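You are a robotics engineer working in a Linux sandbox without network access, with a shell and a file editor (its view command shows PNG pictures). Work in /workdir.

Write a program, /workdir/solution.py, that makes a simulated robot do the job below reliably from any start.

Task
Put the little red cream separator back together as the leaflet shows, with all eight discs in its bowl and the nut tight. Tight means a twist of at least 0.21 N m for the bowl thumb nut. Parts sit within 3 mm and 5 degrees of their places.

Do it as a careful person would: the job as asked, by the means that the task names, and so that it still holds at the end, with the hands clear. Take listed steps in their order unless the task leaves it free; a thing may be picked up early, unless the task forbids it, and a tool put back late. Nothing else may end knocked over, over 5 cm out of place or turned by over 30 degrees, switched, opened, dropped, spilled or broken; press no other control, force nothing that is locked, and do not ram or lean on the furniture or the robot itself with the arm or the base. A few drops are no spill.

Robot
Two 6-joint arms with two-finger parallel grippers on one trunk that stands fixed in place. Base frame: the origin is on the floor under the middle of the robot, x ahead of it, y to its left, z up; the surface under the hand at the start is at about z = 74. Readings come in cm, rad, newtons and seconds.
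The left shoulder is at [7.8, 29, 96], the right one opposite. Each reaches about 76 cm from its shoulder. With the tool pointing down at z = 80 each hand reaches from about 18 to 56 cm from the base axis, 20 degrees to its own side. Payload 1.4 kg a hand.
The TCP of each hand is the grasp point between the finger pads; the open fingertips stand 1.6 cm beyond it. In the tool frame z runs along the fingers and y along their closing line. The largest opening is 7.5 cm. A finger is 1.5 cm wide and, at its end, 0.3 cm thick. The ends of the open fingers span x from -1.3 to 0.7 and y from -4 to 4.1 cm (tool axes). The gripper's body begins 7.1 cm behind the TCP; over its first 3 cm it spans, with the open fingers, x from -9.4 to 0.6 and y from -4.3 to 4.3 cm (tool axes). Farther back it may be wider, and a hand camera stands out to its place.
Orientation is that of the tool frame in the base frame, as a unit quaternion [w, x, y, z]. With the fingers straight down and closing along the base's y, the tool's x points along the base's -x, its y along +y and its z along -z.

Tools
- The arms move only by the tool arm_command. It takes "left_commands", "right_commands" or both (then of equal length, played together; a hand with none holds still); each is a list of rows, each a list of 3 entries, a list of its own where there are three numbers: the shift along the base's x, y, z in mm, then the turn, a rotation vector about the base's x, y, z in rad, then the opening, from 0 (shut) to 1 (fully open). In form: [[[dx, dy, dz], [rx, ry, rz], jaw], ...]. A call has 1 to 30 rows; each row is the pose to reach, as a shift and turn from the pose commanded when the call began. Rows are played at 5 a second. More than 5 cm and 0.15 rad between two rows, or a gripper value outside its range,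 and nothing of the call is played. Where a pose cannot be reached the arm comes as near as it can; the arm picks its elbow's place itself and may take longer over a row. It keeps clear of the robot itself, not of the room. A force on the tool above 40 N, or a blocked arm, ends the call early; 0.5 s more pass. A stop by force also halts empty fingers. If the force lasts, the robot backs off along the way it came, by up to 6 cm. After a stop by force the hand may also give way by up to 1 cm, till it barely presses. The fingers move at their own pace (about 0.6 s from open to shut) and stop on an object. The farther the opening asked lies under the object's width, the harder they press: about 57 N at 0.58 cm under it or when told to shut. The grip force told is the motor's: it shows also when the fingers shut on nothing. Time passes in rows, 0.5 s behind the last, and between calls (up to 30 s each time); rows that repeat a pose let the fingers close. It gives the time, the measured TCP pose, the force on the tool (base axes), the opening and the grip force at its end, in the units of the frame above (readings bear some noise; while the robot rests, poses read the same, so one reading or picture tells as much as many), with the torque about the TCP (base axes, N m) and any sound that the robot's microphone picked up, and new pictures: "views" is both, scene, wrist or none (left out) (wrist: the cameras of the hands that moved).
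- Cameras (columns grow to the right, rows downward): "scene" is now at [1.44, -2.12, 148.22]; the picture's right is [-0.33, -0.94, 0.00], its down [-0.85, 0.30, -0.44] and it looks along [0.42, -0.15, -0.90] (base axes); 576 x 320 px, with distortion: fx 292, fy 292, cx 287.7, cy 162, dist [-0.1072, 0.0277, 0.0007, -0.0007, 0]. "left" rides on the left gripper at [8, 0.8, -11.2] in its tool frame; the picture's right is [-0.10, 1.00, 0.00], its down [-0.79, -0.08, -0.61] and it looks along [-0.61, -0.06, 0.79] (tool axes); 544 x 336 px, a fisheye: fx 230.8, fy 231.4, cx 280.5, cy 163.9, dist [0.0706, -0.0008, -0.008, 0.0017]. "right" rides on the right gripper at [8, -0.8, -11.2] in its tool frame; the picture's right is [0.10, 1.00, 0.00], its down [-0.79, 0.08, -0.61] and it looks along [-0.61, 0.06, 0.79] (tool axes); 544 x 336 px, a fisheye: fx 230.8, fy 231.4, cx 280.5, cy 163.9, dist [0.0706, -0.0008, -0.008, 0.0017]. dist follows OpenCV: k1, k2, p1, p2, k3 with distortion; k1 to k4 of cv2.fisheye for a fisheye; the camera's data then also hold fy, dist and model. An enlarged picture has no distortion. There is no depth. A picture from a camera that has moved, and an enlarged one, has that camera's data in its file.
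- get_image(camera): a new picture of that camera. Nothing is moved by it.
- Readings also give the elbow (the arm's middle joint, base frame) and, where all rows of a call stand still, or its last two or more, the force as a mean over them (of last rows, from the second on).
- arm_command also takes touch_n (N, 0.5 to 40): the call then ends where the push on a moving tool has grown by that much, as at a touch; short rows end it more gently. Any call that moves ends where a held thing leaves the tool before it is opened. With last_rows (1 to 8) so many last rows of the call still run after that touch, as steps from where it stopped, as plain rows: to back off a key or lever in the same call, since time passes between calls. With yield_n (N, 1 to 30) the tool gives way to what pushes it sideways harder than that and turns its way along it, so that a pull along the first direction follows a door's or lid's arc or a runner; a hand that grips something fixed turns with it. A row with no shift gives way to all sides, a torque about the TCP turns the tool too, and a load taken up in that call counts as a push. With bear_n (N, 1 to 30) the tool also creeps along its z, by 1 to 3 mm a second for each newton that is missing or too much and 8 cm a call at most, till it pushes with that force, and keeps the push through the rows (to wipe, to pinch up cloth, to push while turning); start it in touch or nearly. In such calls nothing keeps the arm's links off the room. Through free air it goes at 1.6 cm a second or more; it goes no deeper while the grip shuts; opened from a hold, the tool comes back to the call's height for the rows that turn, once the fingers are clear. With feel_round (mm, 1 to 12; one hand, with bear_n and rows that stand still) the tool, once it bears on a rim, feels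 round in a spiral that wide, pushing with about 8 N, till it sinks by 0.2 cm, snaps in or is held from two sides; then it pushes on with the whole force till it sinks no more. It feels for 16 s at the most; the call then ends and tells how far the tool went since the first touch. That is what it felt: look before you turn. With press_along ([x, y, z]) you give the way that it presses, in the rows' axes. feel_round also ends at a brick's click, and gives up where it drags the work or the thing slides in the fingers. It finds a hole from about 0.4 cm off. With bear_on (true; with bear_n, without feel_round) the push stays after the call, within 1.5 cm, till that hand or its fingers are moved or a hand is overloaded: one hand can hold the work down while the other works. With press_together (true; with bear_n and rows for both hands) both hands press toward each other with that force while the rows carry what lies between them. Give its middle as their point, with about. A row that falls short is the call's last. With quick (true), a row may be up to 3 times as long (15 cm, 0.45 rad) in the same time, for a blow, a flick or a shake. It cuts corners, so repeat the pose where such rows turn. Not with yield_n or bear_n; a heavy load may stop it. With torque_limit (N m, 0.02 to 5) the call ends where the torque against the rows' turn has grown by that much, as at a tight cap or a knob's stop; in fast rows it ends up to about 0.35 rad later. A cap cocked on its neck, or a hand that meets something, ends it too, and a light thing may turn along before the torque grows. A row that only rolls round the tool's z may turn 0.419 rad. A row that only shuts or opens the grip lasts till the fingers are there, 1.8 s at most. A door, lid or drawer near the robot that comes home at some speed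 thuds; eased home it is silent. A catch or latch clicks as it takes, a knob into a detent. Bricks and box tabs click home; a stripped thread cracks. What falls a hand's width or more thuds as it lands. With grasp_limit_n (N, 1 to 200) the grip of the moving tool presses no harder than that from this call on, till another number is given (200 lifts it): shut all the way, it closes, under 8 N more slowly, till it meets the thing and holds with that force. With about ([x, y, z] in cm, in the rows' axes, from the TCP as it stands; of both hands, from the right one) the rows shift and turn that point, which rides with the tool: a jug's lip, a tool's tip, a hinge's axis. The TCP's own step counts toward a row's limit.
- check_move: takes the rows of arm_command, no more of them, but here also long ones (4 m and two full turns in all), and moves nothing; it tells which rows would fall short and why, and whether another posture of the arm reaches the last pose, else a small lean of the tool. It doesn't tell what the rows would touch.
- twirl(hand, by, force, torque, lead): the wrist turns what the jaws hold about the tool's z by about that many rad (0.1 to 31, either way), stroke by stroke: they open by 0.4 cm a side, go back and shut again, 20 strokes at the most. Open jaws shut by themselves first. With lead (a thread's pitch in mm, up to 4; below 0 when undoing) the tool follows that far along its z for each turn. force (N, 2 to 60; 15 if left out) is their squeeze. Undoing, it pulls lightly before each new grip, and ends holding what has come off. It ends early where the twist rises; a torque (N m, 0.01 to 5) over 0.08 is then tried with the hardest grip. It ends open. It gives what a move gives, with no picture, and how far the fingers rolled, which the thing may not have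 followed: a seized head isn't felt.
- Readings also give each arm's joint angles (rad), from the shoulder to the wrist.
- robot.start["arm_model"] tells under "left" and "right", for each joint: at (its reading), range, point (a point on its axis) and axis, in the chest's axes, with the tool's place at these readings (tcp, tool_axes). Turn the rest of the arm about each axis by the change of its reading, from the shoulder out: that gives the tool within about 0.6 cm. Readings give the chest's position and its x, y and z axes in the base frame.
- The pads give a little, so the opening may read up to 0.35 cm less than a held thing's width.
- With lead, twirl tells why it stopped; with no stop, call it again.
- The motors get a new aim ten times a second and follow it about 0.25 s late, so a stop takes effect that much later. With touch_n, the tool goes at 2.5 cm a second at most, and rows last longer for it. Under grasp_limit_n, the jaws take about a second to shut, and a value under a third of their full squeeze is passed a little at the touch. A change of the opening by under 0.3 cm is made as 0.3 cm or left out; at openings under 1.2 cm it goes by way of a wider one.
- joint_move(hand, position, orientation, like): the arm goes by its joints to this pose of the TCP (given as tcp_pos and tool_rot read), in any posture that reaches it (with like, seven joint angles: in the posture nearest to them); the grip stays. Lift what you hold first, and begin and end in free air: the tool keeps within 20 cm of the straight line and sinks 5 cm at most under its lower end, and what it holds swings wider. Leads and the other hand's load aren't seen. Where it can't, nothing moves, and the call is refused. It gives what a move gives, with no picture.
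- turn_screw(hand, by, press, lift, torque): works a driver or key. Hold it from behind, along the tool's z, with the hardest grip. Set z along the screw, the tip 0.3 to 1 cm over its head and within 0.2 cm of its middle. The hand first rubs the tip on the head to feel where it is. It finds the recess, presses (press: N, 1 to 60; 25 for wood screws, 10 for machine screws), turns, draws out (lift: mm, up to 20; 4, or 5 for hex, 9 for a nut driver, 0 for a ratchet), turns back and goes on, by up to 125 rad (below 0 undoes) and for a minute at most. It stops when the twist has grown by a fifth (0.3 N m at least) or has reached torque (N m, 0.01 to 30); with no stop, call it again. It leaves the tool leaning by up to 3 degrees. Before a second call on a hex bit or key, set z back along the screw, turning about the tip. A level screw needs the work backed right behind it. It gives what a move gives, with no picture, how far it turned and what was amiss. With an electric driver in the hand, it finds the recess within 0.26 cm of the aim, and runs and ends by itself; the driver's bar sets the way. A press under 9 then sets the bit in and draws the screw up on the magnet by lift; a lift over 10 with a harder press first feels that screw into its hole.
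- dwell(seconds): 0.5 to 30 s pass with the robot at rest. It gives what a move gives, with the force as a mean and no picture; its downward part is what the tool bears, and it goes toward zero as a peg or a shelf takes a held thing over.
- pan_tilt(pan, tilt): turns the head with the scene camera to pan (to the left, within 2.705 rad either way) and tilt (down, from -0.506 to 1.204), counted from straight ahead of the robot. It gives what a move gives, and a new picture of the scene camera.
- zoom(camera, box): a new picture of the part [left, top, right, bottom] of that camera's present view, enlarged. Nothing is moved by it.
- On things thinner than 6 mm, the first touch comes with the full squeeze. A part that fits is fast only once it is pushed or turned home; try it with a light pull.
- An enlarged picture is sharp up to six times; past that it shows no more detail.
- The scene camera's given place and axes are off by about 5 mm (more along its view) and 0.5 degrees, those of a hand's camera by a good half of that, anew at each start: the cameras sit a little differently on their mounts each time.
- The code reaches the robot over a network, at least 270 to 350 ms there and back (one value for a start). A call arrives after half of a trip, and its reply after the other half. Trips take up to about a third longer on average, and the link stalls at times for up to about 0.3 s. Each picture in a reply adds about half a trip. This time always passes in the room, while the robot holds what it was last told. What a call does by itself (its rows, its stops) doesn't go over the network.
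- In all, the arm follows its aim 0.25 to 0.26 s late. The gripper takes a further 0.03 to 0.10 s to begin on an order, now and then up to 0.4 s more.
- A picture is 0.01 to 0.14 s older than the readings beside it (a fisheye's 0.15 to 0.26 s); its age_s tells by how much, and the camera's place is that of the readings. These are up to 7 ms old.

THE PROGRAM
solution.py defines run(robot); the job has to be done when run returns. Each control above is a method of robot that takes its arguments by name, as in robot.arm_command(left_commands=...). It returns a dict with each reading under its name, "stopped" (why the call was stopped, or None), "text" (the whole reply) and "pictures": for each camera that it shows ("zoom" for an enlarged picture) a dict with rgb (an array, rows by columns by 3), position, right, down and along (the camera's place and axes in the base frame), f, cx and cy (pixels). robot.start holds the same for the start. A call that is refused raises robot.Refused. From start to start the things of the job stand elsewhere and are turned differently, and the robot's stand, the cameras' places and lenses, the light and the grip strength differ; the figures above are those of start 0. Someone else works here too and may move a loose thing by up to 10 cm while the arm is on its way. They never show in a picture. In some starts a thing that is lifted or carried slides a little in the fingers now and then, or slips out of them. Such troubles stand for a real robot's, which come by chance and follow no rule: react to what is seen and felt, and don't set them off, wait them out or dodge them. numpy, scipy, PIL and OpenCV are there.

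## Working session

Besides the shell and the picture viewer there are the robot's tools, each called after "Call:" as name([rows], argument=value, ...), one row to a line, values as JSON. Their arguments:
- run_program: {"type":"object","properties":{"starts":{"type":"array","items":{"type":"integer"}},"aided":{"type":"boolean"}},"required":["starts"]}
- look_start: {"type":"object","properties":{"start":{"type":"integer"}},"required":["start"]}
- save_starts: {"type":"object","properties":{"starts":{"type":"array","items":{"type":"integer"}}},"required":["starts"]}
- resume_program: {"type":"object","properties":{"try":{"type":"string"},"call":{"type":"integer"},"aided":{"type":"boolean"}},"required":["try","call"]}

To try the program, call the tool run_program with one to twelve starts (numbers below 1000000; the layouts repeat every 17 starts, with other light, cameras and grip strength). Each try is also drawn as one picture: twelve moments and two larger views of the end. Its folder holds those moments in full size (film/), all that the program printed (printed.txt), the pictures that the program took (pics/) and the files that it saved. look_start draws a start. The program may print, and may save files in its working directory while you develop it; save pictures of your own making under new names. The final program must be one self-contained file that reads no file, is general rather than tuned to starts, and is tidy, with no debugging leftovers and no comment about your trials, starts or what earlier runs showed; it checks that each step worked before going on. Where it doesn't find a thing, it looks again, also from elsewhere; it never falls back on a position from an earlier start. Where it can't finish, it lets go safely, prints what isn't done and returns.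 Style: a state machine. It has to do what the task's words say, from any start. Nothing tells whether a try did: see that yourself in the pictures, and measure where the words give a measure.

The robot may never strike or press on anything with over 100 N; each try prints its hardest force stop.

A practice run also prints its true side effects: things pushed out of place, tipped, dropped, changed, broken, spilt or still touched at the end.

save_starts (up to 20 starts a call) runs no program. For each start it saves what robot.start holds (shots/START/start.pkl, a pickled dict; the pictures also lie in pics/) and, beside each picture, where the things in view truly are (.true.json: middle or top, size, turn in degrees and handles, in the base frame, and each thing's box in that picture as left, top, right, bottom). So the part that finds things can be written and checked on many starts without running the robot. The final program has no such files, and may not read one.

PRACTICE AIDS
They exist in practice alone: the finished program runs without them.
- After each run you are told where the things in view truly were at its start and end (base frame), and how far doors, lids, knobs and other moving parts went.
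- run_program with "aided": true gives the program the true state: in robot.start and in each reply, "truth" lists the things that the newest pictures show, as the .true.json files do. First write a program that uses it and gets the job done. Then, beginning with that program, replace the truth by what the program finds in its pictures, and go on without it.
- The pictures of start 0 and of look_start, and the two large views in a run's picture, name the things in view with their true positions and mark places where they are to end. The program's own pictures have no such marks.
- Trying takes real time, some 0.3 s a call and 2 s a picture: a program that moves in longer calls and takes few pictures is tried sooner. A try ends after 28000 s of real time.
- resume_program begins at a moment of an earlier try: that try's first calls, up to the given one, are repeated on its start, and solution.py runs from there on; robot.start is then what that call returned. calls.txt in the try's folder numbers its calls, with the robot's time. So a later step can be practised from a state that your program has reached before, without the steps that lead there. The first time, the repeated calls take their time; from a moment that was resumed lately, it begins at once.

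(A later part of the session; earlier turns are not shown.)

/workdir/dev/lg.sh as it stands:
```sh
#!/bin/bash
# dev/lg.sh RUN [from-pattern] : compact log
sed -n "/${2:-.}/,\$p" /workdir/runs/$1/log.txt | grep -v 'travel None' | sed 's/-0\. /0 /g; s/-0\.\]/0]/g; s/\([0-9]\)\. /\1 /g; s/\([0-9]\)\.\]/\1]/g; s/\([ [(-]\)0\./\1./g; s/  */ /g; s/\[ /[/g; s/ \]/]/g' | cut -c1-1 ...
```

```bash
cd /workdir; ls; for s in 105 103; do echo "=== $s"; dev/lg.sh 039_start$s '== step 18' | cut -c1-220 | tail -70; done
```

```text
__pycache__
dev
pics
runs
shots
solution.py
start0
=== 105
 [119 291s] room [4.36 6.4] [.72 .6]
 [121 295s] tower fit(.71/330 [-.03 -.07 -.04] [.1 .1 0])
 [121 295s] measure fit(.80/121 [.06 .02 -.02] [-.1 .2 0]) [.03 .01 -.02] [-.1 .2 0]
 [121 295s] room [4.33 6.41] [.73 .6]
 [123 301s] aim .12 .38 [.08 -.01 -.04] [-.2 -.2 0]
 [124 304s] descend 1.20 [.15 .1 1.24] [.4 -.3 0] F[1 0 2] g29
 [125 305s] descend -.50 [.16 .12 -.21] [.2 -.5 0] F[2 0 4] g28
 [128 311s] tower fit(.74/159 [-.13 .01 .1] [-.1 0 0])
 [128 311s] verify .57 1 [0 .06 -.22] [.7 -.6 0]
-> check_spouts
 [130 317s] spout fit(.79/204 [-.11 .16 .05] [-.3 0 12.2]) [-.1 -.04 .02] [-.1 .2 11.3] T[-2.75 3.04 -.01] t0 y132.0
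 [130 317s] setback is turned out of its place
-> turn_spout
 [130 317s] turn left 55.00
 [133 322s] calibrate left True 1
 [135 326s] calibrate left True 2
 [138 336s] hover fit(.63/198 [.08 -.65 .19] [-.4 .5 .5]) fit(.62/185 [.03 -.01 .03] [.2 .1 .7]) [-.11 0 0] [0 .3 11.7] T[-2.73 3.01 0] t0 y132.0
 [140 341s] at grip [-.02 .02 -.06] [0 0 0]
 [141 343s] closed 1.94 [-.16 .03 -.24] [-.2 .3 .1] F[1 2 0] g0
-> check_spouts
 [146 357s] spout fit(.73/168 [.1 .04 .06] [0 .1 1.6]) [-.08 .01 .02] [0 .3 3.3] T[-2.18 3.3 -.02] t0 y124.0
 [146 357s] setback is turned out of its place
-> turn_spout
 [146 357s] turn left 55.00
 [149 368s] hover fit(.67/218 [.01 .02 -.01] [.3 .2 .1]) fit(.69/186 [.05 .13 .06] [.2 .1 .2]) [-.04 .06 .05] [0 .3 3.4] T[-2.22 3.26 -.05] t0 y124.0
 [150 371s] at grip [.07 -.04 -.12] [-.1 -.3 0]
 [151 372s] closed 1.98 [.02 -.04 -.21] [-.1 -.1 .1] F[0 0 0] g0
-> check_spouts
 [156 386s] spout fit(.72/170 [.02 -.01 .03] [0 .1 1.5]) [-.03 .06 .06] [0 .4 1.5] T[-2.23 3.27 -.05] t0 y123.0
 [156 386s] spout fit(.46/145 [.13 .06 .06] [0 .1 -2.7]) [-.05 .02 -.08] [.3 -.1 -2.7] T[-2.61 -1.45 .03] t0 y-133.0
 [156 386s] setback is turned out of its place
-> turn_spout
 [156 386s] turn right 55.00
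 [158 393s] hover fit(.73/148 [.24 .08 .04] [0 -.3 0]) fit(.41/184 [.1 -.03 .09] [-.3 -.1 -.1]) [-.05 .02 -.07] [.3 -.1 -2.7] T[-2.61 -1.45 .02] t0 y-133.0
 [160 399s] at grip [-.02 .02 -.09] [0 0 .1]
 [161 402s] closed 2.09 [-.19 .13 -.26] [.3 .1 .4] F[0 -1 1] g0
-> check_spouts
 [165 412s] spout fit(.70/165 [0 -.03 .01] [.1 0 .6]) [-.03 .04 .06] [0 .4 2.1] T[-2.24 3.28 -.05] t0 y123.0
 [165 412s] spout fit(.83/134 [.24 -.07 .05] [.1 .1 -3.9]) [.04 .01 -.02] [.2 -.1 -3.9] T[-2.2 -1.82 -.03] t0 y-124.0
 [165 412s] setback is turned out of its place
-> turn_spout
 [165 412s] turn right 55.00
 [167 419s] hover fit(.73/160 [.12 .08 -.02] [-.1 0 .1]) fit(.65/177 [.17 -.05 0] [-.5 .6 -.1]) [.12 -.03 -.03] [-.1 .1 -4.1] T[-2.29 -1.79 -.03] t0 y-124.0
 [168 422s] at grip [.06 .01 .14] [-.2 .1 -.1]
 [169 425s] closed 2.11 [-.05 .09 -.05] [.1 .2 .3] F[2 0 0] g0
-> check_spouts
 [173 436s] spout fit(.66/198 [.08 -.04 .09] [.1 .4 .9]) [0 .02 .09] [.1 .7 2.9] T[-2.29 3.3 -.08] t0 y124.0
 [173 436s] setback is turned out of its place
-> turn_spout
 [173 436s] turn left 55.00
 [176 446s] hover fit(.66/220 [-.03 -.06 0] [.2 .1 0]) fit(.66/211 [0 .05 -.01] [.1 -.2 -.4]) [.02 .04 .08] [.2 .6 2.7] T[-2.31 3.29 -.07] t0 y124.0
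 [177 449s] at grip [.06 0 0] [0 -.1 -.1]
 [178 451s] closed 1.99 [0 -.06 -.06] [.1 -.2 -.1] F[-1 0 1] g0
-> check_spouts
 [183 464s] spout fit(.66/207 [.03 -.02 .03] [.2 .2 1.6]) [.03 .04 .08] [.2 .7 1.6] T[-2.22 3.3 -.08] t0 y122.0
 [183 464s] spout fit(.82/135 [.03 -.02 0] [.1 -.1 -2.7]) [.05 -.02 -.05] [-.2 -.2 -2.7] T[-2.2 -1.88 -.03] t0 y-122.0
 [183 464s] setback is turned out of its place
-> turn_spout
 [183 464s] turn right 55.00
 [185 471s] hover fit(.72/163 [.07 .09 0] [-.1 -.1 .1]) fit(.66/175 [.03 .02 -.02] [-.4 .3 .1]) [.06 -.02 -.06] [-.3 -.1 -2.7] T[-2.22 -1.89 -.02] t0 y-122.0
 [186 474s] at grip [-.05 .03 -.07] [.2 .3 .1]
 [187 477s] closed 2.11 [-.07 .09 -.15] [.4 .1 .2] F[1 0 0] g0
-> check_spouts
 [191 487s] spout fit(.67/206 [.01 -.01 .03] [.1 .2 .2]) [.04 .03 .09] [.3 .8 1.8] T[-2.24 3.3 -.08] t0 y122.0
 [191 487s] spout fit(.81/134 [.01 -.02 .01] [.1 -.1 -2.3]) [.05 -.02 -.06] [-.3 -.2 -2.2] T[-2.22 -1.88 -.03] t0 y-122.0
-> finish
END separator stand [40.0, -17.5, 79.4] t0 y-89.0; bowl base [48.3, -4.3, 80.0] t0 y-89.0; bowl ring [48.7, 4.2, 76.1] t0 y-89.0; cone disc [25.8, -4.2, 76.7] t0 y-89.0; cone disc [25.7, 3.8
END separator stand [40.0, -17.5, 79.4] t0 y-89.0; bowl base [48.3, -4.3, 80.0] t0 y-89.0; bowl ring [48.7, 4.2, 76.1] t0 y-89.0; cone disc [25.8, -4.2, 76.7] t0 y-89.0; cone disc [25.7, 3.8
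END separator stand [40.0, -17.5, 79.4] t0 y-89.0; bowl base [48.3, -4.3, 80.0] t0 y-89.0; bowl ring [48.7, 4.2, 76.1] t0 y-89.0; cone disc [25.8, -4.2, 76.7] t0 y-89.0; cone disc [25.7, 3.8
done
=== 103
== step 18 plug right cost 2.6 tilt 55 at [60.46 -22.68 74.9] lean 0
 [123 308s] approach fit(.81/96 [.23 -.1 .14] [0 -.2 0])
 [125 312s] descend [.11 .13 .16] [.1 .1 .1] F[1 0 1] g0
 [126 314s] at grip [.05 -.06 .06] [0 -.2 0]
 [127 316s] closed 2.08 F[-2 1 1] g28
 [128 318s] lifted 2.08 F[-4 0 -1] g27
 [132 327s] tower fit(.81/112 [-.26 -.02 .15] [-.1 .1 0])
 [132 327s] measure fit(.84/125 [.15 .09 -.26] [.8 -.8 0]) [.27 .21 -.26] [.8 -.8 0]
 [132 327s] room [3.95 6.43] [.94 .8]
 [134 332s] tower fit(.79/248 [.02 .05 .14] [-.1 -.1 0])
 [134 332s] measure fit(.92/125 [.02 .02 0] [-.1 .1 0]) [.01 0 0] [-.1 .1 0]
 [134 332s] room [3.93 6.46] [.94 .8]
 [137 342s] aim .14 .83 [.12 -.13 .05] [-.2 -.2 0]
 [138 345s] descend 1.20 [.03 .08 1.58] [.4 -.5 0] F[4 3 2] g27
 [139 346s] descend -.50 [.17 .12 -.09] [.6 -1 0] F[2 2 3] g27
 [142 353s] tower fit(.86/96 [-.13 -.07 .01] [-.2 .2 0])
 [142 353s] verify .50 1 [-.05 -.03 -.18] [1 -1.4 0]
-> check_spouts
 [144 360s] spout fit(.72/185 [-.09 .05 .08] [-.3 0 -7.3]) [-.07 .12 .04] [-.2 .1 -7.2] T[-1.34 2.47 -.04] t0 y115.0
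 [144 360s] setback is turned out of its place
-> turn_spout
 [144 360s] turn left 55.00
 [147 364s] calibrate left True 1
 [149 368s] calibrate left True 2
 [152 378s] hover fit(.61/222 [-.57 .05 .45] [0 -.4 0]) fit(.63/204 [-.02 .01 .02] [.2 -.1 -.1]) [-.09 .12 .05] [-.2 .1 -7] T[-1.3 2.47 -.05] t0 y115.0
 [153 381s] at grip [-.02 -.05 -.09] [-.3 -.1 .1]
 [154 383s] closed 2.00 [-.09 .04 -.2] [-.1 -.1 0] F[-1 0 1] g0
-> check_spouts
 [158 392s] spout fit(.75/170 [-.05 -.12 .02] [0 -.1 -1.7]) [-.1 .09 .04] [-.2 .1 -1.7] T[-1.49 2.22 -.04] t0 y120.0
 [158 392s] spout fit(.77/184 [-.08 -.05 .07] [-.1 0 4.4]) [-.03 .02 -.01] [-.1 -.1 4.4] T[-1.37 -3.19 -.04] t0 y-115.0
 [158 392s] setback is turned out of its place
-> turn_spout
 [158 392s] turn right 55.00
 [160 399s] hover fit(.73/150 [.24 .05 .07] [-.4 -.2 .1]) fit(.55/232 [.01 -.01 0] [.2 0 .1]) [-.03 .02 0] [0 -.1 4.4] T[-1.37 -3.2 -.05] t0 y-115.0
 [161 402s] at grip [-.01 .07 .04] [.2 -.4 .3]
 [162 405s] closed 2.00 [-.13 .01 -.27] [.2 -.2 .1] F[-1 0 0] g0
-> check_spouts
 [166 415s] spout fit(.75/172 [-.06 -.06 .03] [0 -.1 -.3]) [-.11 .06 .04] [-.1 .1 -2] T[-1.48 2.24 -.05] t0 y120.0
 [166 415s] spout fit(.73/188 [-.11 -.02 .1] [-.1 0 -.3]) [-.03 .03 0] [0 -.1 -.3] T[-1.55 -3.09 -.05] t0 y-120.0
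-> finish
END separator stand [49.7, -.8, 79.4] t0 y-89.0; bowl base [57.9, 12.4, 80.0] t0 y-89.0; bowl ring [58.3, 20.9, 76.1] t0 y-89.0; cone disc [35.4, 12.5, 76.7] t0 y-89.0; cone disc [35.3, 20.5
END separator stand [49.7, -.8, 79.4] t0 y-89.0; bowl base [57.9, 12.4, 80.0] t0 y-89.0; bowl ring [58.3, 20.9, 76.1] t0 y-89.0; cone disc [35.4, 12.5, 76.7] t0 y-89.0; cone disc [35.3, 20.5
END separator stand [49.7, -.8, 79.4] t0 y-89.0; bowl base [57.9, 12.4, 80.0] t0 y-89.0; bowl ring [58.3, 20.9, 76.1] t0 y-89.0; cone disc [35.4, 12.5, 76.7] t0 y-89.0; cone disc [35.3, 20.5
done
```

```bash
cd /workdir; grep -n "def " dev/src/g_job.py; wc -l dev/src/*.py; cat dev/x14.py
```

```text
13:def lined_up(T, target, keep_bearing=False):
18:def load_of(part, plan):
27:    def __init__(self, robot):
39:    def note(self, *what): pass
42:    def step(self):
46:    def grip(self):
50:    def support(self):
54:    def held(self):
61:    def candidates(self):
64:    def seat(self, height=0.0):
71:    def seat_for(self, T, height=0.0):
75:    def tool_over_seat(self, height):
85:    def off_seat(self):
89:    def sits(self):
92:    def clear_height(self):
96:    def lowest(self):
101:    def can_insert(self):
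110:    def grips(self, plan=None):
117:    def grip_pose(self):
125:    def delivery(self, grip):
130:    def plan_for(self, part, target, rise, keep_bearing):
136:    def plan_to_seat(self, part):
139:    def plan_to_pass_on(self, direct_cost):
150:    def plan_to_rack(self):
157:    def plan_to_give(self):
163:    def choose_plan(self):
174:    def setback(self, what):
183:    def travel(self, arm, goal, **options):
187:    def rise(self, height):
190:    def park(self, arm):
194:    def take_over(self, arm):
204:    def overlook(self, aside, back, turned, tilt):
213:    def calibrate(self, arm):
226:    def come_to_view(self, part):
234:    def look_at(self, part):
239:    def receive(self, plan):
258:    def lower(self, height, speed):
265:    def let_go(arm, opening, rise):
272:    def measure_tower(self, body):
282:    def measure_load(self, picture):
288:        def fitted(angle, scale):
294:        def worth(fit, body):
313:    def measure_held(self):
320:    def measure_placed(self, depth=0.0):
330:        def fit_at(guess, scale):
337:        def likely(fit):
366:    def survey(self):
385:    def inspect(self):
394:    def look_around(self):
413:    def look_elsewhere(self):
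426:    def look_closely(self):
442:    def look_for_tower(self):
452:    def choose(self):
471:    def approach(self):
487:    def grasp(self):
514:    def lift(self):
527:    def hand_over(self):
554:    def carry(self):
563:    def align(self):
580:    def aim(self):
595:    def insert(self):
615:    def release(self):
622:    def verify(self):
639:    def nudge(self):
657:    def next_step(self):
666:    def nut_frame(self):
670:    def brace(self):
710:    def leave_bowl(self):
718:    def reach_nut(self):
733:    def twist(self, angle, force, torque, speed):
761:    def screw(self):
766:    def tighten(self):
777:    def unscrew(self):
786:    def check_spouts(self):
803:    def turn_spout(self):
807:        def target():
832:    def recover(self):
849:    def back_off(self):
864:    def put_back(self):
883:    def finish(self):
888:    def give_up(self, reason):
898:def run(robot):
   338 dev/src/a_geometry.py
   295 dev/src/b_vision.py
   228 dev/src/c_parts.py
   372 dev/src/d_arm.py
   296 dev/src/e_world.py
   343 dev/src/f_plan.py
   909 dev/src/g_job.py
  2781 total

_insert=Job.insert; _sits=Job.sits; _next=Job.next_step; ST=set()
def injected(job):
    if not job.robot.start.get('truth') or job.part.seated: return 0
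    p=job.world.stand.position; S={(40,-17.5):(6,-5),(49.7,-.8):(-7,0),(51,-5):(0,14),(46,-20):(3.5,-4)}
    b,c=S[min(S,key=lambda k:np.hypot(*(p[:2]-k)))]
    return b if job.part.kind is SKIM_SPOUT else c if job.part.kind is CREAM_SPOUT else 0
def insert(job):
    if injected(job):
        LOG.append('TEST turned by %s degrees'%injected(job)); job.load.T=job.load.T@spin(-injected(job)*DEG); job.arm.settle(job.tool_over_seat(1.5),(.07,.35))
    return _insert(job)
def sits(job):
    if injected(job): job.part.T=job.part.T@spin(-job.off_seat()[5])
    return _sits(job)
Job.insert=insert; Job.sits=sits
def HOOK(job,state):
    if job.robot.start.get('truth'): job.steps=STEPS[13:]
    return state
```

```bash
cd /workdir; sed -n 780,909p dev/src/g_job.py; sed -n 40,100p dev/src/g_job.py; sed -n 448,470p dev/src/g_job.py; grep -n "best_turn" -A28 dev/src/f_plan.py | head -60
```

```text
        self.twist(-self.turned - TURN / 2, 60, 2 * TIGHT, FAST)
        self.turned, self.nut_resists = 0.0, False
        return self.reach_nut

    # ------------------------------------------------------------ states: the spouts' last check

    def check_spouts(self):
        """The later parts may have dragged a spout round; the scene camera shows where the tubes point."""
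        world = self.world
        self.park(self.arm)
        picture = world.head.look(world.stand.position + UP * 10, 40)
        world.observe(picture, world.stand, tries=3)
        for step in (step for step in STEPS if step.bearing is not None):
            self.steps, (self.part,) = [step], world.of_kind(step.kind)
            world.belief.loosen(self.part, spread(0.05, np.array([0.2, 0.2, 6]) * DEG))
            fit = world.observe(picture, self.part, tries=5)
            self.note("spout", picture, fit, self.off_seat())
            if fit.support > GOOD_FIT and abs(self.off_seat()[5]) > step.lean * DEG:
                self.setback("is turned out of its place")
                return self.turn_spout
        self.steps = []
        return self.finish

    def turn_spout(self):
        """The fingers close round the tube where it belongs, without gripping it, and so push it there."""
        world, part = self.world, self.part

        def target():
            return part.T @ spin(np.clip(-self.off_seat()[5], -10 * DEG, 10 * DEG))

        best = best_turn(world, part, target())
        if not best:
            raise Failure(f"the {part.kind.name} is turned out of its place, and no hand gets at it")
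        arm, hold = best
        self.note("turn", arm.side, angle_between(hold[:3, 2], -UP) / DEG)
        self.take_over(arm)
        self.travel(arm, raised(target() @ hold, 3.5), opening=FULL_OPENING)
        picture = arm.look(part.points())
        fits = [world.observe(picture, mark, tries=3) for mark in (world.stand, part)]
        self.note("hover", picture, fits, self.off_seat())
        if max(fit.support for fit in fits) > GOOD_FIT:
            arm.move([(target() @ hold, True, 0.7)], free=False)
            arm.settle(target() @ hold, (0.08, 0.3))
            self.note("at grip", twist_to(target() @ hold, arm.tool))
            arm.set_opening(TUBE_OPENING, 2)
            self.note("closed", arm.width, twist_to(target() @ hold, arm.tool))
            part.T = target()
            self.let_go(arm, FULL_OPENING, 4.0)
        return self.check_spouts

    # ------------------------------------------------------------ states: troubles and the end

    def recover(self):
        """The part has slipped out of the fingers, unless it has only given way in them."""
        if self.load:
            with contextlib.suppress(Slipped):
                self.arm.set_opening(0, 8)
            if not self.grips():
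                self.part.T, self.load = self.held.T, None
        if not self.load:
            self.let_go(self.arm, self.grip.opening, 3.5 if self.world.bracing else 2.0)
        self.setback("keeps slipping out of the fingers")
        if self.world.bracing:
            self.nut_resists = self.turned > 4 * TURN
            return self.reach_nut
        if self.load:
            return self.carry
        return self.release if self.world.on_tower(self.part) else self.look_around

    def back_off(self):
        """The arm has met something or its own limits."""
        self.setback("can't be reached")
        if not self.plan:
            return self.choose if self.world.parts else self.survey
        if self.world.bracing:
            self.leave_bowl()
        self.rise(3.0)
        if self.turned is not None:
            return self.brace
        if self.load:
            return self.put_back if self.setbacks % 4 == 0 else self.carry
        self.failed_plans.append(self.plan)
        return self.choose

    def put_back(self):
        """Sets the held part down at its place or, if it can't rest there as it is held, on a free one."""
        world, arm, part = self.world, self.arm, self.part
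        touched = world.holders_at(part.position) + world.tower * world.on_tower(part)
        if not (part.sure and part.lean < 15 * DEG
                and pose_costs(world, arm, part.T @ inverse(self.load.T), 3.0, arm.width, touched) < 20):
            part.T = resting_pose(world, arm, part, self.load)
            part.doubt()
        goal = part.T @ inverse(self.load.T)
        goal = raised(goal, max(floor_under(part) - 0.1 - lowest_tip(goal, arm.width), 0))
        arm.move(route(world, arm, raised(goal, pick_rise(part)), self.load))
        arm.settle(raised(goal, pick_rise(part)), (0.1, 0.4))
        arm.move([(goal, True, SLOW)], free=False)
        self.load = None
        self.let_go(arm, self.grip.opening, pick_rise(part))
        world.put_down(part)
        self.failed_plans.append(self.plan)
        return self.choose

    def finish(self):
        for arm in self.world.arms:
            self.arm = arm
            self.park(arm)

    def give_up(self, reason):
        """Lets go of everything safely and tells what is left to do."""
        for needed, action in ((self.world.bracing, self.leave_bowl), (self.load, self.put_back),
                               (self.world.parts, self.finish)):
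            if needed:
                with contextlib.suppress(Blocked, Slipped, self.robot.Refused):
                    action()
        print(f"Stopped: {reason}.  Not done:", ", ".join(step.kind.name for step in self.steps))


def run(robot):
    job = Job(robot)
    state = job.survey
    while state:
        try:
            state = state()
        except Slipped:
            state = job.recover
        except (Blocked, robot.Refused):
            state = job.back_off if job.steps else None
        except Failure as failure:
            state = job.give_up(failure)

    @property
    def step(self):
        return self.steps[0]

    @property
    def grip(self):
        return self.plan.grip

    @property
    def support(self):
        return self.world.of_kind(self.step.on)[0]

    @property
    def held(self):
        pieces = self.load.pieces
        if self.part.kind is RING and 1 < self.arm.width < 5.4:     # it is squashed between the fingers
            across, squash = self.plan.hold[:3, 1], 1 - (self.arm.width + 0.15) / (2 * RING.shape.radius)
            pieces = [(RING.shape, pose(rotation=np.eye(3) - squash * np.outer(across, across)))]
        return Body(pieces, self.arm.tool @ self.load.T)

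    def candidates(self):
        return [part for part in self.world.of_kind(self.step.kind) if not part.seated]

    def seat(self, height=0.0):
        """Where the part of this step belongs, or a pose that much higher."""
        seat = self.support.T @ pose(UP * (self.step.height + height))
        if self.step.bearing is not None:
            seat = seat @ spin(yaw_of(self.world.stand.T) + self.step.bearing - yaw_of(seat))
        return seat

    def seat_for(self, T, height=0.0):
        """The same, turned as the part at this pose best goes there."""
        return lined_up(T, self.seat(height), self.step.bearing is not None)

    def tool_over_seat(self, height):
        """The tool's pose with the held part so high over its seat.  A wide part is aimed aside after a setback."""
        seat, stand = self.seat()[:3, 3], self.world.stand.T
        outward = unit((seat - self.arm.turret) * [1, 1, 0])
        inward = stand[:3, :2] @ -apply(inverse(stand), seat)[:2]
        shift = unit(inward) * min(np.linalg.norm(inward), self.step.slack) - self.step.short * outward
        if self.setbacks and self.part.kind.shape.radius > 5:
            shift += 0.12 * turn(UP * (self.setbacks + 1) * 80 * DEG) @ outward
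        return pose(shift) @ self.seat_for(self.held.T, height) @ inverse(self.load.T)

    def off_seat(self):
        """The twist by which the part lies off its seat."""
        return twist_to(self.seat_for(self.part.T), self.part.T)

    def sits(self):
        return np.all(sizes(self.off_seat()) < (0.3, self.step.play, self.step.lean * DEG))

    def clear_height(self):
        """Height over the seat at which the part passes over the tower."""
        return max(part.top for part in self.world.tower) - self.seat()[2, 3] + 1.2

    def lowest(self):
        """How near over its seat the held part is brought; the fingertips that reach under the ring stay clear."""
        under = self.held.position[2] - apply(self.arm.tool, finger_points(self.arm.width))[:, 2].min()
        return self.step.drop + (max(under, 0) if self.part.kind is RING else 0)

        return self.carry if found else self.put_back

    # ------------------------------------------------------------ states: taking a part to its seat

    def choose(self):
        """Picks the part, the arm and the grip for the next step."""
        if self.world.tower[-1].kind is STEPS[-1].kind:
            return self.check_spouts
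        if not self.candidates():
            return self.look_elsewhere
        for self.part in sorted(self.candidates(), key=lambda part: level_distance(part.position, self.seat()[:3, 3])):
            if not (self.part.sure or self.world.on_tower(self.part)):
                return self.inspect
            plan = self.choose_plan()
            if plan:
                self.plan = plan
                needed = self.world.arms if plan.target is None else [plan.arm]
                unready = [arm for arm in needed if not arm.calibrated]
                self.take_over(unready[0] if unready else plan.arm)
                return self.choose if unready else self.approach
        self.setback("can't be brought to its place by either arm")
        return self.look_around

284:def best_turn(world, spout, target):
285-    """The arm and the tool pose, in the spout's frame, that best close round its tube at the target; or None."""
286-    tools = pose(TUBE, tool_axes(np.pi, np.arange(55, 86, 5) * DEG))
287-    best = np.inf, None
288-    for arm in world.arms:
289-        costs = sum(pose_costs(world, arm, raised(target @ tools, height), 2.0, FULL_OPENING, [spout])
290-                    for height in (0, 4))
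291-        best = min(best, (costs.min(), (arm, tools[costs.argmin()])), key=lambda option: option[0])
292-    return best[1]
293-
294-
295-def best_stroke(world, arm, nut, touched):
296-    """The worth and the tool poses, in the nut's frame, of the arm's best clockwise stroke round the nut."""
297-    grip, best = GRIPS[NUT], (0.0, None)
298-    tools = holds(grip)[TILTS < 40 * DEG]
299-    costs = pose_costs(world, arm, nut @ tools, 2.5, grip.opening, touched)
300-    for tilt, first in zip(*np.nonzero(costs < 6)):
301-        turns = np.arange(first, first - 19, -1)
302-        turns = turns[:np.r_[costs[tilt, turns] < 6, False].argmin()]
303-        worth = (len(turns) - 1) * (1 - 0.08 * costs[tilt, turns].mean()) * np.cos(TILTS[tilt])
304-        best = max(best, (worth, tools[tilt, turns]), key=lambda option: option[0])
305-    return best
306-
307-
308-def best_brace(world, hood, nut, touched):
309-    """The arm that holds the hood from the side, its tool pose in the hood's frame, and the arm that turns the nut."""
310-    best = 0.0, None
311-    for (arm, turner), (height, tilt) in itertools.product((world.arms, world.arms[::-1]),
312-                                                           ((1.2, 80), (1.5, 85), (2.4, 88))):
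```

```bash
cd /workdir; for s in 109 118; do echo "=== $s"; dev/lg.sh 039_start$s '== step 18' | cut -c1-220 | grep -A60 -m1 check_spouts | grep -v "^END"; done; grep -n "Step(" dev/src/*.py
```

```text
=== 109
-> check_spouts
 [129 298s] spout fit(.77/210 [-.11 .04 .12] [0 .3 3.6]) [-.08 .01 .04] [0 .3 3.2] T[-1.16 1.96 -.04] t0 y123.0
 [129 298s] setback is turned out of its place
-> turn_spout
 [129 298s] turn left 55.00
 [132 303s] calibrate left True 1
 [134 308s] calibrate left True 2
 [136 314s] hover fit(.64/201 [.02 -.29 .19] [-.3 .2 .1]) fit(.71/184 [-.05 .02 .01] [.6 .2 0]) [-.1 .04 .02] [.1 .4 3.2] T[-1.16 1.96 -.02] t0 y123.0
 [137 316s] at grip [.02 -.08 0] [.1 -.1 -.2]
 [138 318s] closed 1.98 [.01 -.04 -.09] [0 -.1 -.1] F[0 0 0] g0
-> check_spouts
 [143 333s] spout fit(.78/211 [0 .04 .07] [0 .2 1.5]) [-.1 .05 .03] [.1 .5 1.5] T[-.97 2.04 -.02] t0 y122.0
 [143 333s] spout fit(.85/184 [0 .02 .04] [-.1 -.1 -4.2]) [.05 .01 -.03] [-.1 -.3 -4.4] T[-1.15 -3.06 0] t0 y-125.0
 [143 333s] setback is turned out of its place
-> turn_spout
 [143 333s] turn right 55.00
 [145 340s] hover fit(.74/130 [.09 .13 .07] [-.1 -.3 0]) fit(.67/180 [-.01 -.01 .03] [-.5 .3 -.6]) [.03 .01 -.01] [-.4 -.2 -4.7] T[-1.14 -3.07 -.02] t0 y-125.0
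 [146 343s] at grip [.05 -.05 -.06] [0 -.1 -.2]
 [147 346s] closed 2.09 [-.07 .11 -.21] [.2 .1 .4] F[-1 0 -1] g0
-> check_spouts
 [151 357s] spout fit(.72/208 [.02 .01 .12] [0 .4 .5]) [-.08 .05 .05] [.2 .7 2] T[-1 2.04 -.05] t0 y122.0
 [151 357s] spout fit(.81/125 [.1 -.01 .02] [0 0 -2.3]) [.03 .01 -.02] [-.4 -.4 -2.2] T[-.97 -3.07 -.04] t0 y-123.0
-> finish
done
=== 118
-> check_spouts
 [129 324s] spout fit(.73/176 [-.07 .06 .07] [.1 0 .5]) [-.07 .05 .01] [.1 .1 .6] T[-1.14 3.11 0] t0 y121.0
 [129 324s] spout fit(.71/180 [.06 .03 .11] [-.1 .2 14]) [-.09 -.05 .02] [-.1 -.1 13.7] T[-.37 -2.43 -.02] t0 y-107.0
 [129 324s] setback is turned out of its place
-> turn_spout
 [129 324s] turn right 55.00
 [131 330s] hover fit(.67/151 [.12 -.03 .07] [-.2 -.4 0]) fit(.55/197 [.03 -.07 .06] [-.3 -.1 -.1]) [-.06 -.07 .04] [-.3 -.1 13.6] T[-.39 -2.42 -.06] t0 y-107.0
 [132 333s] at grip [0 -.06 -.06] [.1 0 -.1]
 [133 336s] closed 2.00 [-.02 .03 -.11] [-.2 0 .3] F[-1 0 0] g1
-> check_spouts
 [137 346s] spout fit(.74/193 [-.07 .04 .02] [-.2 -.2 -.8]) [-.08 .05 .02] [0 0 -.3] T[-1.12 3.09 -.01] t0 y120.0
 [137 346s] spout fit(.76/182 [-.11 .14 .11] [-.2 .2 1.2]) [-.05 -.04 .05] [-.2 .1 4.8] T[-.87 -2.28 -.06] t0 y-115.0
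 [137 346s] setback is turned out of its place
-> turn_spout
 [137 346s] turn right 55.00
 [139 353s] hover fit(.72/156 [.08 -.05 .02] [-.3 -.1 0]) fit(.66/186 [-.1 -.01 .03] [-.2 -.1 0]) [-.09 -.04 .06] [-.3 .1 4.8] T[-.83 -2.28 -.07] t0 y-115.0
 [140 356s] at grip [.02 .06 .07] [-.1 -.2 -.1]
 [141 359s] closed 2.09 [-.08 .06 -.18] [-.1 -.1 .1] F[0 0 0] g0
-> check_spouts
 [145 369s] spout fit(.75/189 [-.05 .01 .03] [-.1 -.2 -.2]) [-.09 .04 .02] [0 -.1 -.5] T[-1.1 3.08 -.02] t0 y120.0
 [145 369s] spout fit(.77/192 [-.07 .08 .11] [-.1 .2 .3]) [-.08 -.02 .06] [-.3 .3 .3] T[-1.13 -2.22 -.08] t0 y-120.0
-> finish
done
dev/src/c_parts.py:168:    Step(BASE, STAND, 6.4, 1.4),
dev/src/c_parts.py:169:    Step(RING, BASE, 2.4, 0.7, drop=0.1, play=0.14, lean=2.0, under=0.14),
dev/src/c_parts.py:170:    *[Step(DISC, BASE, 2.9 + 0.388 * k, 6.2 - 0.388 * k, drop=5.25 - 0.388 * k, under=0.12, aside=0.25)
dev/src/c_parts.py:172:    Step(DIVIDER, BASE, 6.0, 3.1, drop=2.15, under=0.12, aside=0.25),
dev/src/c_parts.py:173:    Step(HOOD, BASE, 2.8, 3.4),
dev/src/c_parts.py:174:    Step(NUT, BASE, 9.7, 0.3, push=0.2, play=0.3, under=1.0, aside=0.14),
dev/src/c_parts.py:175:    Step(SKIM_SPOUT, STAND, 8.3, 0.7, bearing=-60 * DEG, lean=2.5),
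dev/src/c_parts.py:176:    Step(CREAM_SPOUT, SKIM_SPOUT, 4.5, 0.7, bearing=60 * DEG, lean=2.5, short=0.08, slack=0.08),
dev/src/c_parts.py:177:    Step(CHAMBER, CREAM_SPOUT, 3.5, 0.7, short=0.08, slack=0.1),
dev/src/c_parts.py:178:    Step(FLOAT, CHAMBER, 0.9, 1.4, short=0.08, slack=0.15),
dev/src/c_parts.py:179:    Step(TANK, CHAMBER, 3.6, 0.7, short=0.2),
dev/src/c_parts.py:180:    Step(PLUG, TANK, 1.1, 2.3),
```

```bash
cd /workdir; for d in runs/036_* runs/037_* runs/038_* runs/039_*; do [ -d $d ] && echo "$d $(stat -c '%w | %y' $d | cut -c12-19,50-58) $(tail -1 $d/calls.txt | cut -c1-60)"; done; sed -n 1,40p dev/src/g_job.py; sed -n 172,202p dev/src/g_job.py; cat dev/fault.py | head -60
```

```text
runs/036_start100 11:51:4513:12:38. 498 1235.8 s arm_command
runs/036_start101 11:52:4713:47:57. 643 1629.6 s arm_command
runs/036_start85 11:52:1613:13:43. 470 1193.2 s arm_command
runs/036_start86 11:51:4513:57:18. 627 1601.9 s arm_command
runs/036_start88 11:52:4713:34:37. 558 1724.3 s arm_command
runs/036_start89 11:52:1413:16:19. 505 1282.3 s arm_command
runs/036_start90 11:52:4713:29:36. 538 1326.4 s arm_command
runs/036_start92 11:52:4713:22:26. 535 1290.3 s arm_command
runs/036_start94 11:52:1413:24:01. 505 1236.7 s arm_command
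runs/036_start95 11:52:1613:11:42. 462 1156.7 s arm_command
runs/036_start97 11:51:4313:11:24. 486 1164.6 s arm_command
runs/036_start99 11:51:4513:36:49. 558 1461.4 s arm_command
runs/037_start102 14:34:3315:53:24. 456 1161.1 s arm_command
runs/037_start103 14:33:5316:37:31. 685 1765.1 s arm_command
runs/037_start104 14:33:5715:58:09. 523 1334.6 s arm_command
runs/037_start105 14:33:5715:59:07. 496 1268.7 s arm_command
runs/037_start108 14:33:5715:54:37. 517 1345.5 s arm_command
runs/037_start109 14:35:0615:59:52. 520 1334.7 s arm_command
runs/037_start110 14:35:1616:02:05. 503 1237.3 s arm_command
runs/037_start111 14:34:3515:45:20. 476 1164.7 s arm_command
runs/037_start113 14:35:1416:51:38. 712 1706.9 s arm_command
runs/037_start115 14:34:3016:10:19. 515 1324.3 s arm_command
runs/037_start116 14:35:1516:20:25. 602 1521.6 s arm_command
runs/037_start118 14:34:3617:15:53. 741 1888.1 s arm_command
runs/038_start103 17:29:0217:41:19. 150 368.2 s pan_tilt
runs/038_start105 17:29:0417:40:16. 143 333.9 s pan_tilt
runs/038_start109 17:29:0217:38:40. 127 290.6 s pan_tilt
runs/038_start115 17:29:0417:39:22. 143 321.6 s pan_tilt
runs/039_start103 17:47:1818:01:45. 169 421.1 s pan_tilt
runs/039_start105 17:47:1918:03:25. 194 493.0 s pan_tilt
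runs/039_start109 17:47:1817:59:11. 154 362.3 s pan_tilt
runs/039_start118 17:47:2118:00:14. 148 374.6 s pan_tilt

# ---------------------------------------------------------------- the job

MOST_SETBACKS = 24      # for each step
AWKWARD = 4.5           # cost of a plan over which a part is rather set down for the other arm
HOPELESS = 25.0         # and over which a fallen part is rather turned over between the hands


class Failure(Exception):
    """The job can't go on."""


def lined_up(T, target, keep_bearing=False):
    """The target, turned about its axis to be nearest to the pose unless its bearing matters."""
    return target if keep_bearing else pose(target[:3, 3], swing(T[:3, 2], target[:3, 2]) @ T[:3, :3])


def load_of(part, plan):
    """The part in the frame of the tool that has just gripped it."""
    slip = apply(inverse(plan.arm.tool) @ part.T @ plan.hold, plan.contact) - plan.contact
    return Body(part.pieces, pose(slip * [1, 0, 1]) @ inverse(plan.hold))


class Job:
    """A state machine: each state is a method that returns the next state."""

    def __init__(self, robot):
        self.robot = robot
        self.world = World(robot)
        self.steps = list(STEPS)
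        self.arm = self.part = self.plan = None
        self.load = None            # the held part, in the tool frame
        self.setbacks, self.failed_plans, self.grip_higher = 0, [], 0.0
        self.lost_at = None         # where a lost part was last known to be
        self.stroke = None          # tool poses round the nut
        self.turned = None          # how far the nut has been turned since it was put on
        self.nut_resists = False

    def note(self, *what): pass

        return plan

    def setback(self, what):
        """Counts an attempt at this step that has failed."""
        self.note("setback", what)
        self.setbacks += 1
        if self.setbacks >= MOST_SETBACKS:
            raise Failure(f"the {self.step.kind.name} {what}")

    # ------------------------------------------------------------ moves

    def travel(self, arm, goal, **options):
        if arm.move(route(self.world, arm, goal, self.load if arm is self.arm else None), **options):
            raise Blocked

    def rise(self, height):
        self.arm.move([(raised(self.arm.tool, height), True, BRISK)])

    def park(self, arm):
        if np.linalg.norm((arm.tool - arm.parked())[:3, 3]) > 3:
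            self.travel(arm, arm.parked())

    def take_over(self, arm):
        """Makes this arm the one that works."""
        for other in self.world.arms:
            if other is not arm:
                self.arm = other
                self.park(other)
        self.arm = arm
        if not arm.calibrated:
            self.calibrate(arm)
# random fault injection in the mock: looks for crashes and endless loops in the trouble states
exec(open('/workdir/dev/mock.py').read().split("if __name__")[0])
import random
DEEP=False
def faulty(seed):
    rnd=random.Random(seed); LOG.clear(); job=layout(seed%17); del job.take_over; w=job.world; JOB[0]=job
    for a in w.arms: a.commanded=a.read.copy()
    for p in w.parts: w.belief.renew(p,spread(.1,.01))
    job.steps=[s for s in STEPS if s.kind in(BASE,HOOD,NUT,SKIM_SPOUT)]
    m=Mock(job); m.turn=30; r=Counter(m); job.robot=r; r.start=m.start
    for a in w.arms: a.robot=r
    cmd=m.arm_command; P=.04 if seed%2 else .1
    def arm_command(**k):
        x=rnd.random()
        if x<P/4: raise Refused('no')
        rep=cmd(**k); side='left' if 'left_commands' in k else 'right'
        if x<P/2: rep['stopped']='force'
        elif x<P and m.jaw0(k) and not w.bracing.keys()&{a for a in w.arms if a.side==side}: rep['stopped']='the held thing left the tool'; m.w[side]=rep[side+'_width']=0
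        return rep
    m.jaw0=lambda k:(k.get('left_commands') or k.get('right_commands'))[-1][2]==0
    m.arm_command=arm_command
    real=match
    globals()['match']=lambda *a,**k:(real(*a,**k) if r.n not in blind else Fit(np.zeros(6),np.eye(6),.1,300))
    blind={n+d for n in rnd.sample(range(600),20) for d in range(rnd.choice((1,1,4)))}
    class Hd:
        def look(s,c,wd): return w.arms[0].look_round()
    w.head=Hd(); home={p.kind:p.T.copy() for p in w.parts}
    def find_in(pics,c,reach):
        if rnd.random()<.8: return False
        for k in w.missing():
            p=Part(k,home[k].copy()); w.parts.append(p); w.belief.renew(p,spread(.1,.01))
        return True
    w.find_in=find_in; w.find_tower=lambda:rnd.random()<.7
    state=job.choose; seen=set(); end='ok'; n=0
    try:
        while state and n<400:
            n+=1; seen.add(state.__name__); LOG.append(state.__name__)
            try: state=state()
            except Slipped: state=job.recover
            except (Blocked,Refused): state=job.back_off if job.steps else None
            except Failure as f: end='fail'; state=job.give_up(f)
    except Exception: end=traceback.format_exc()[-900:]
    globals()['match']=real
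    open(f'fault{seed}.txt','w').write('\n'.join(LOG))
    return seed,end,n,sorted(seen-{'choose','approach','grasp','lift','carry','align','aim','insert','release','verify','next_step'})
if __name__=='__main__':
    os.chdir('/tmp/mock'); import multiprocessing as mp
    for r in mp.Pool(2).imap(faulty,[int(a) for a in sys.argv[1:]]): print(*r,flush=True)
```

```bash
cd /workdir; grep -n "Slipped" dev/src/*.py; grep -n "def command" -A32 dev/src/d_arm.py; sed -n 262,271p dev/src/g_job.py; sed -n 612,665p dev/src/g_job.py; sed -n 145,166p dev/src/c_parts.py; grep -n "TUBE" dev/src/*.py
```

```text
dev/src/d_arm.py:11:class Slipped(Exception):
dev/src/d_arm.py:293:                    raise Slipped
dev/src/g_job.py:316:            raise Slipped
dev/src/g_job.py:524:            raise Slipped
dev/src/g_job.py:539:        with contextlib.suppress(Blocked, Slipped, self.robot.Refused):
dev/src/g_job.py:743:                raise Slipped
dev/src/g_job.py:835:            with contextlib.suppress(Slipped):
dev/src/g_job.py:893:                with contextlib.suppress(Blocked, Slipped, self.robot.Refused):
dev/src/g_job.py:904:        except Slipped:
        return (self.held.position - self.seat()[:3, 3])[2]

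    @staticmethod
    def let_go(arm, opening, rise):
        """Opens the hand and draws it up."""
        arm.set_opening(opening, 2)
        arm.move([(raised(arm.tool, 1.5), True, SLOW), (raised(arm.tool, rise), True, BRISK)])

    # ------------------------------------------------------------ measurements

            self.note("settled", twist_to(self.tool_over_seat(0), self.arm.tool))
        return self.release

    def release(self):
        if self.load:
            self.part.T, self.load = self.held.T, None
        rise = self.clear_height() + 0.5 - self.off_seat()[2]
        self.let_go(self.arm, self.grip.opening, max(rise, pick_rise(self.part)))
        return self.verify

    def verify(self):
        """Looks whether the part sits on its seat; if not, it is taken up again."""
        seen = self.measure_placed()
        if not (seen and self.sits()):
            self.rise(2.5)
            seen = self.measure_placed()
        if not (seen or self.come_to_view(self.part) and self.measure_placed()):
            self.setback("is not seen on its seat")
            return self.look_around
        if not self.sits():
            self.setback("does not sit right")
            part, centred = self.part, np.all(sizes(self.off_seat()) < (0.5, 1.5, 7 * DEG))
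            if centred and part.kind is NUT and self.off_seat()[2] < -0.5:      # upside down, it slides over the thread
                part.T = part.T @ pose(UP * NUT.shape.height, turn([np.pi, 0, 0]))
            return self.nudge if centred and part.kind is RING else self.choose
        return self.brace if self.part.kind is NUT else self.next_step

    def nudge(self):
        """The ring has caught on the edge of its step: the fingers shut on the flange under it and so push it home."""
        best = best_nudge(self.world, self.part, self.seat(), self.setbacks)
        if not best:
            return self.choose
        arm, hold = best
        self.note("nudge", arm.side, angle_between(hold[:3, 2], -UP) / DEG, hold[:3, 1] @ self.seat()[:3, :3].T)
        self.take_over(arm)
        self.travel(arm, raised(self.seat() @ hold, 3.5), opening=NUDGE.opening)
        if self.measure_tower(self.part)[1]:
            arm.settle(raised(self.seat() @ hold, 1.5), (0.1, 0.5))
            arm.move([(self.seat() @ hold, True, SLOW)], free=False)
            self.note("descend", twist_to(self.seat() @ hold, arm.tool))
            arm.set_opening(0, 2, grasp_limit_n=NUDGE.force)
            self.note("closed", arm.width, twist_to(self.seat() @ hold, arm.tool))
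            self.let_go(arm, NUDGE.opening, self.clear_height() + 0.5)
        return self.verify

    def next_step(self):
        self.part.seated = True
        self.setbacks, self.failed_plans, self.grip_higher, self.turned = 0, [], 0.0, None
        self.world.doubts, self.lost_at = [], None
        self.steps.pop(0)
        return self.choose

    # ------------------------------------------------------------ states: tightening the nut

}
NUDGE = Grip(0.0, 0.55, 6.2, 7.1, 50)       # round the ring's seat
PINCH = Grip(0.17, 0.45, 0.38, 1.6, 20, wall=2.75)      # for the ring when it leans on something


@dataclass
class Step:
    kind: Kind
    on: Kind                # the part that guides it
    height: float           # of its seat over that part's foot
    mouth: float            # height over the seat at which it lands if it is out of line
    drop: float = 0.0       # height over the seat at which the fingers let go of it, to slide the rest of the way
    push: float = 0.5       # if they don't: how far the soft arm is told to press on
    bearing: float = None   # direction of a spout's tube, from the stand's front
    play: float = 0.25      # how far it may seem to be over or under its seat
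    lean: float = 4.0       # how many degrees it may seem to lean or be turned there
    under: float = 0.25     # what seems to lie deeper than this under the seat is the part beneath
    short: float = 0.0      # how far short of the seat it is aimed, as the soft arm gives way outward when it presses
    slack: float = 0.0      # how far it may be aimed toward the stand's axis, so that the joints' play doesn't add up
    aside: float = np.inf   # what ends farther than this beside the seat's axis has missed its guide


dev/src/c_parts.py:182:TUBE = np.array([9.8, 0, 1.39])     # where the fingers close round a spout's tube to turn it
dev/src/c_parts.py:183:TUBE_OPENING = 1.95                 # and how far, to leave it loose between them
dev/src/f_plan.py:286:    tools = pose(TUBE, tool_axes(np.pi, np.arange(55, 86, 5) * DEG))
dev/src/g_job.py:824:            arm.set_opening(TUBE_OPENING, 2)
```

```bash
cd /workdir; sed -n 255,330p dev/src/d_arm.py
```

```text
        line = np.array([motion(twist * share, first[:3, 3]) @ first for share in shares])
        return self.kinematics.clipped(self.kinematics.solve(line)[0])

    def trajectory(self, legs):
        """Joint angles, one set a row, along legs of (goal, straight, cm per row), with rounded corners."""
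        path, pace = [self.q], []
        for goal, straight, speed in legs:
            q = self.leg(path[-1], goal, straight)
            path.extend(q)
            pace.extend([speed] * len(q))
        path = np.array(path)
        poses = self.kinematics.forward(path)[0]
        shifts = np.linalg.norm(np.diff(poses[:, :3, 3], axis=0), axis=1)
        turns = np.linalg.norm(rotation_vector(poses[1:, :3, :3] @ poses[:-1, :3, :3].transpose(0, 2, 1)), axis=1)
        lengths = np.max([shifts, 30 * turns, 33 * np.abs(np.diff(path[:, :4], axis=0)).max(1)], 0) + 1e-6
        time = np.r_[0, np.cumsum(lengths / pace)]
        count = int(np.ceil(time[-1]))
        window = np.hanning(2 + int(np.clip(1.5 * min(max(pace), lengths.sum()) + 1, 1, 6)))[1:-1]
        moments = np.arange(2 - len(window), count + len(window)) * time[-1] / count
        return np.stack([np.convolve(np.interp(moments, time, column), window / window.sum(), "valid")
                         for column in path.T], 1)

    def play(self, poses, opening=None, **options):
        """Sends commanded poses.  Returns why the arm stopped early, or None."""
        if opening is not None:
            self.jaw = float(np.clip(opening / FULL_OPENING, 0, 1))
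        poses = in_short_steps([self.commanded] + poses)
        for first in range(0, len(poses), 30):
            line = [self.commanded] + poses[first:first + 30]
            rows = [[(10 * twist[:3]).tolist(), twist[3:].tolist(), self.jaw]
                    for T in line[1:] for twist in [twist_to(self.commanded, T)]]
            self.take_readings(self.robot.arm_command(**{self.side + "_commands": rows}, **options))
            astray = np.any(sizes(twist_to(self.read, line[-1]) - self.lead) > (1.2, 1.5, 5 * DEG))
            short = astray and "out of reach" in self.reply["text"]
            stopped = self.reply["stopped"] or ("out of reach" if short else None)
            if stopped:
                self.commanded = self.nearest_on(line) if "row's line" in stopped else self.read.copy()
                if "left the tool" in stopped:
                    raise Slipped
                return stopped
            self.commanded = line[-1]
        return None

    def nearest_on(self, poses):
        """The pose along a line of poses that is nearest to the reading."""
        line = [motion(twist_to(a, b) * share, a[:3, 3]) @ a for a, b in zip(poses, poses[1:])
                for share in np.linspace(0, 1, 6)]
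        return min(line, key=lambda T: np.linalg.norm(twist_to(T, self.read) * [1, 1, 1, 10, 10, 10]))

    def move(self, legs, opening=None, free=True, **options):
        """Follows the legs.  The commands lead by as much as the tool last trailed them in free air."""
        poses = self.kinematics.forward(self.trajectory(legs))[0]
        stopped = self.play(list(self.kinematics.within_reach(motion(self.lead, poses[:, :3, 3]) @ poses)),
                            opening, **options)
        if free and not stopped:
            self.take_lead()
        return stopped

    def take_lead(self):
        self.lead = np.clip(twist_to(self.read, self.commanded), -GREATEST_LEAD, GREATEST_LEAD)

    def settle(self, goal, tolerance, tries=3):
        """Corrects the pose by the readings until it is within the tolerance (level, upright).

        Each correction is a hop, so that the joints' friction always acts as it does on the way down.
        """
        free_lead = self.lead
        for remaining in range(tries, -1, -1):
            self.take_lead()
            if np.any(sizes(self.lead - free_lead) > (0.9, 1.4, 3 * DEG)):
                self.lead = free_lead
                raise Blocked
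            if not remaining or np.all(sizes(twist_to(self.tool, goal)) < (*tolerance, 1 * DEG)):
                return
            self.move([(raised(goal, 1.7), True, 0.7), (goal, True, 0.7)], free=False)
```

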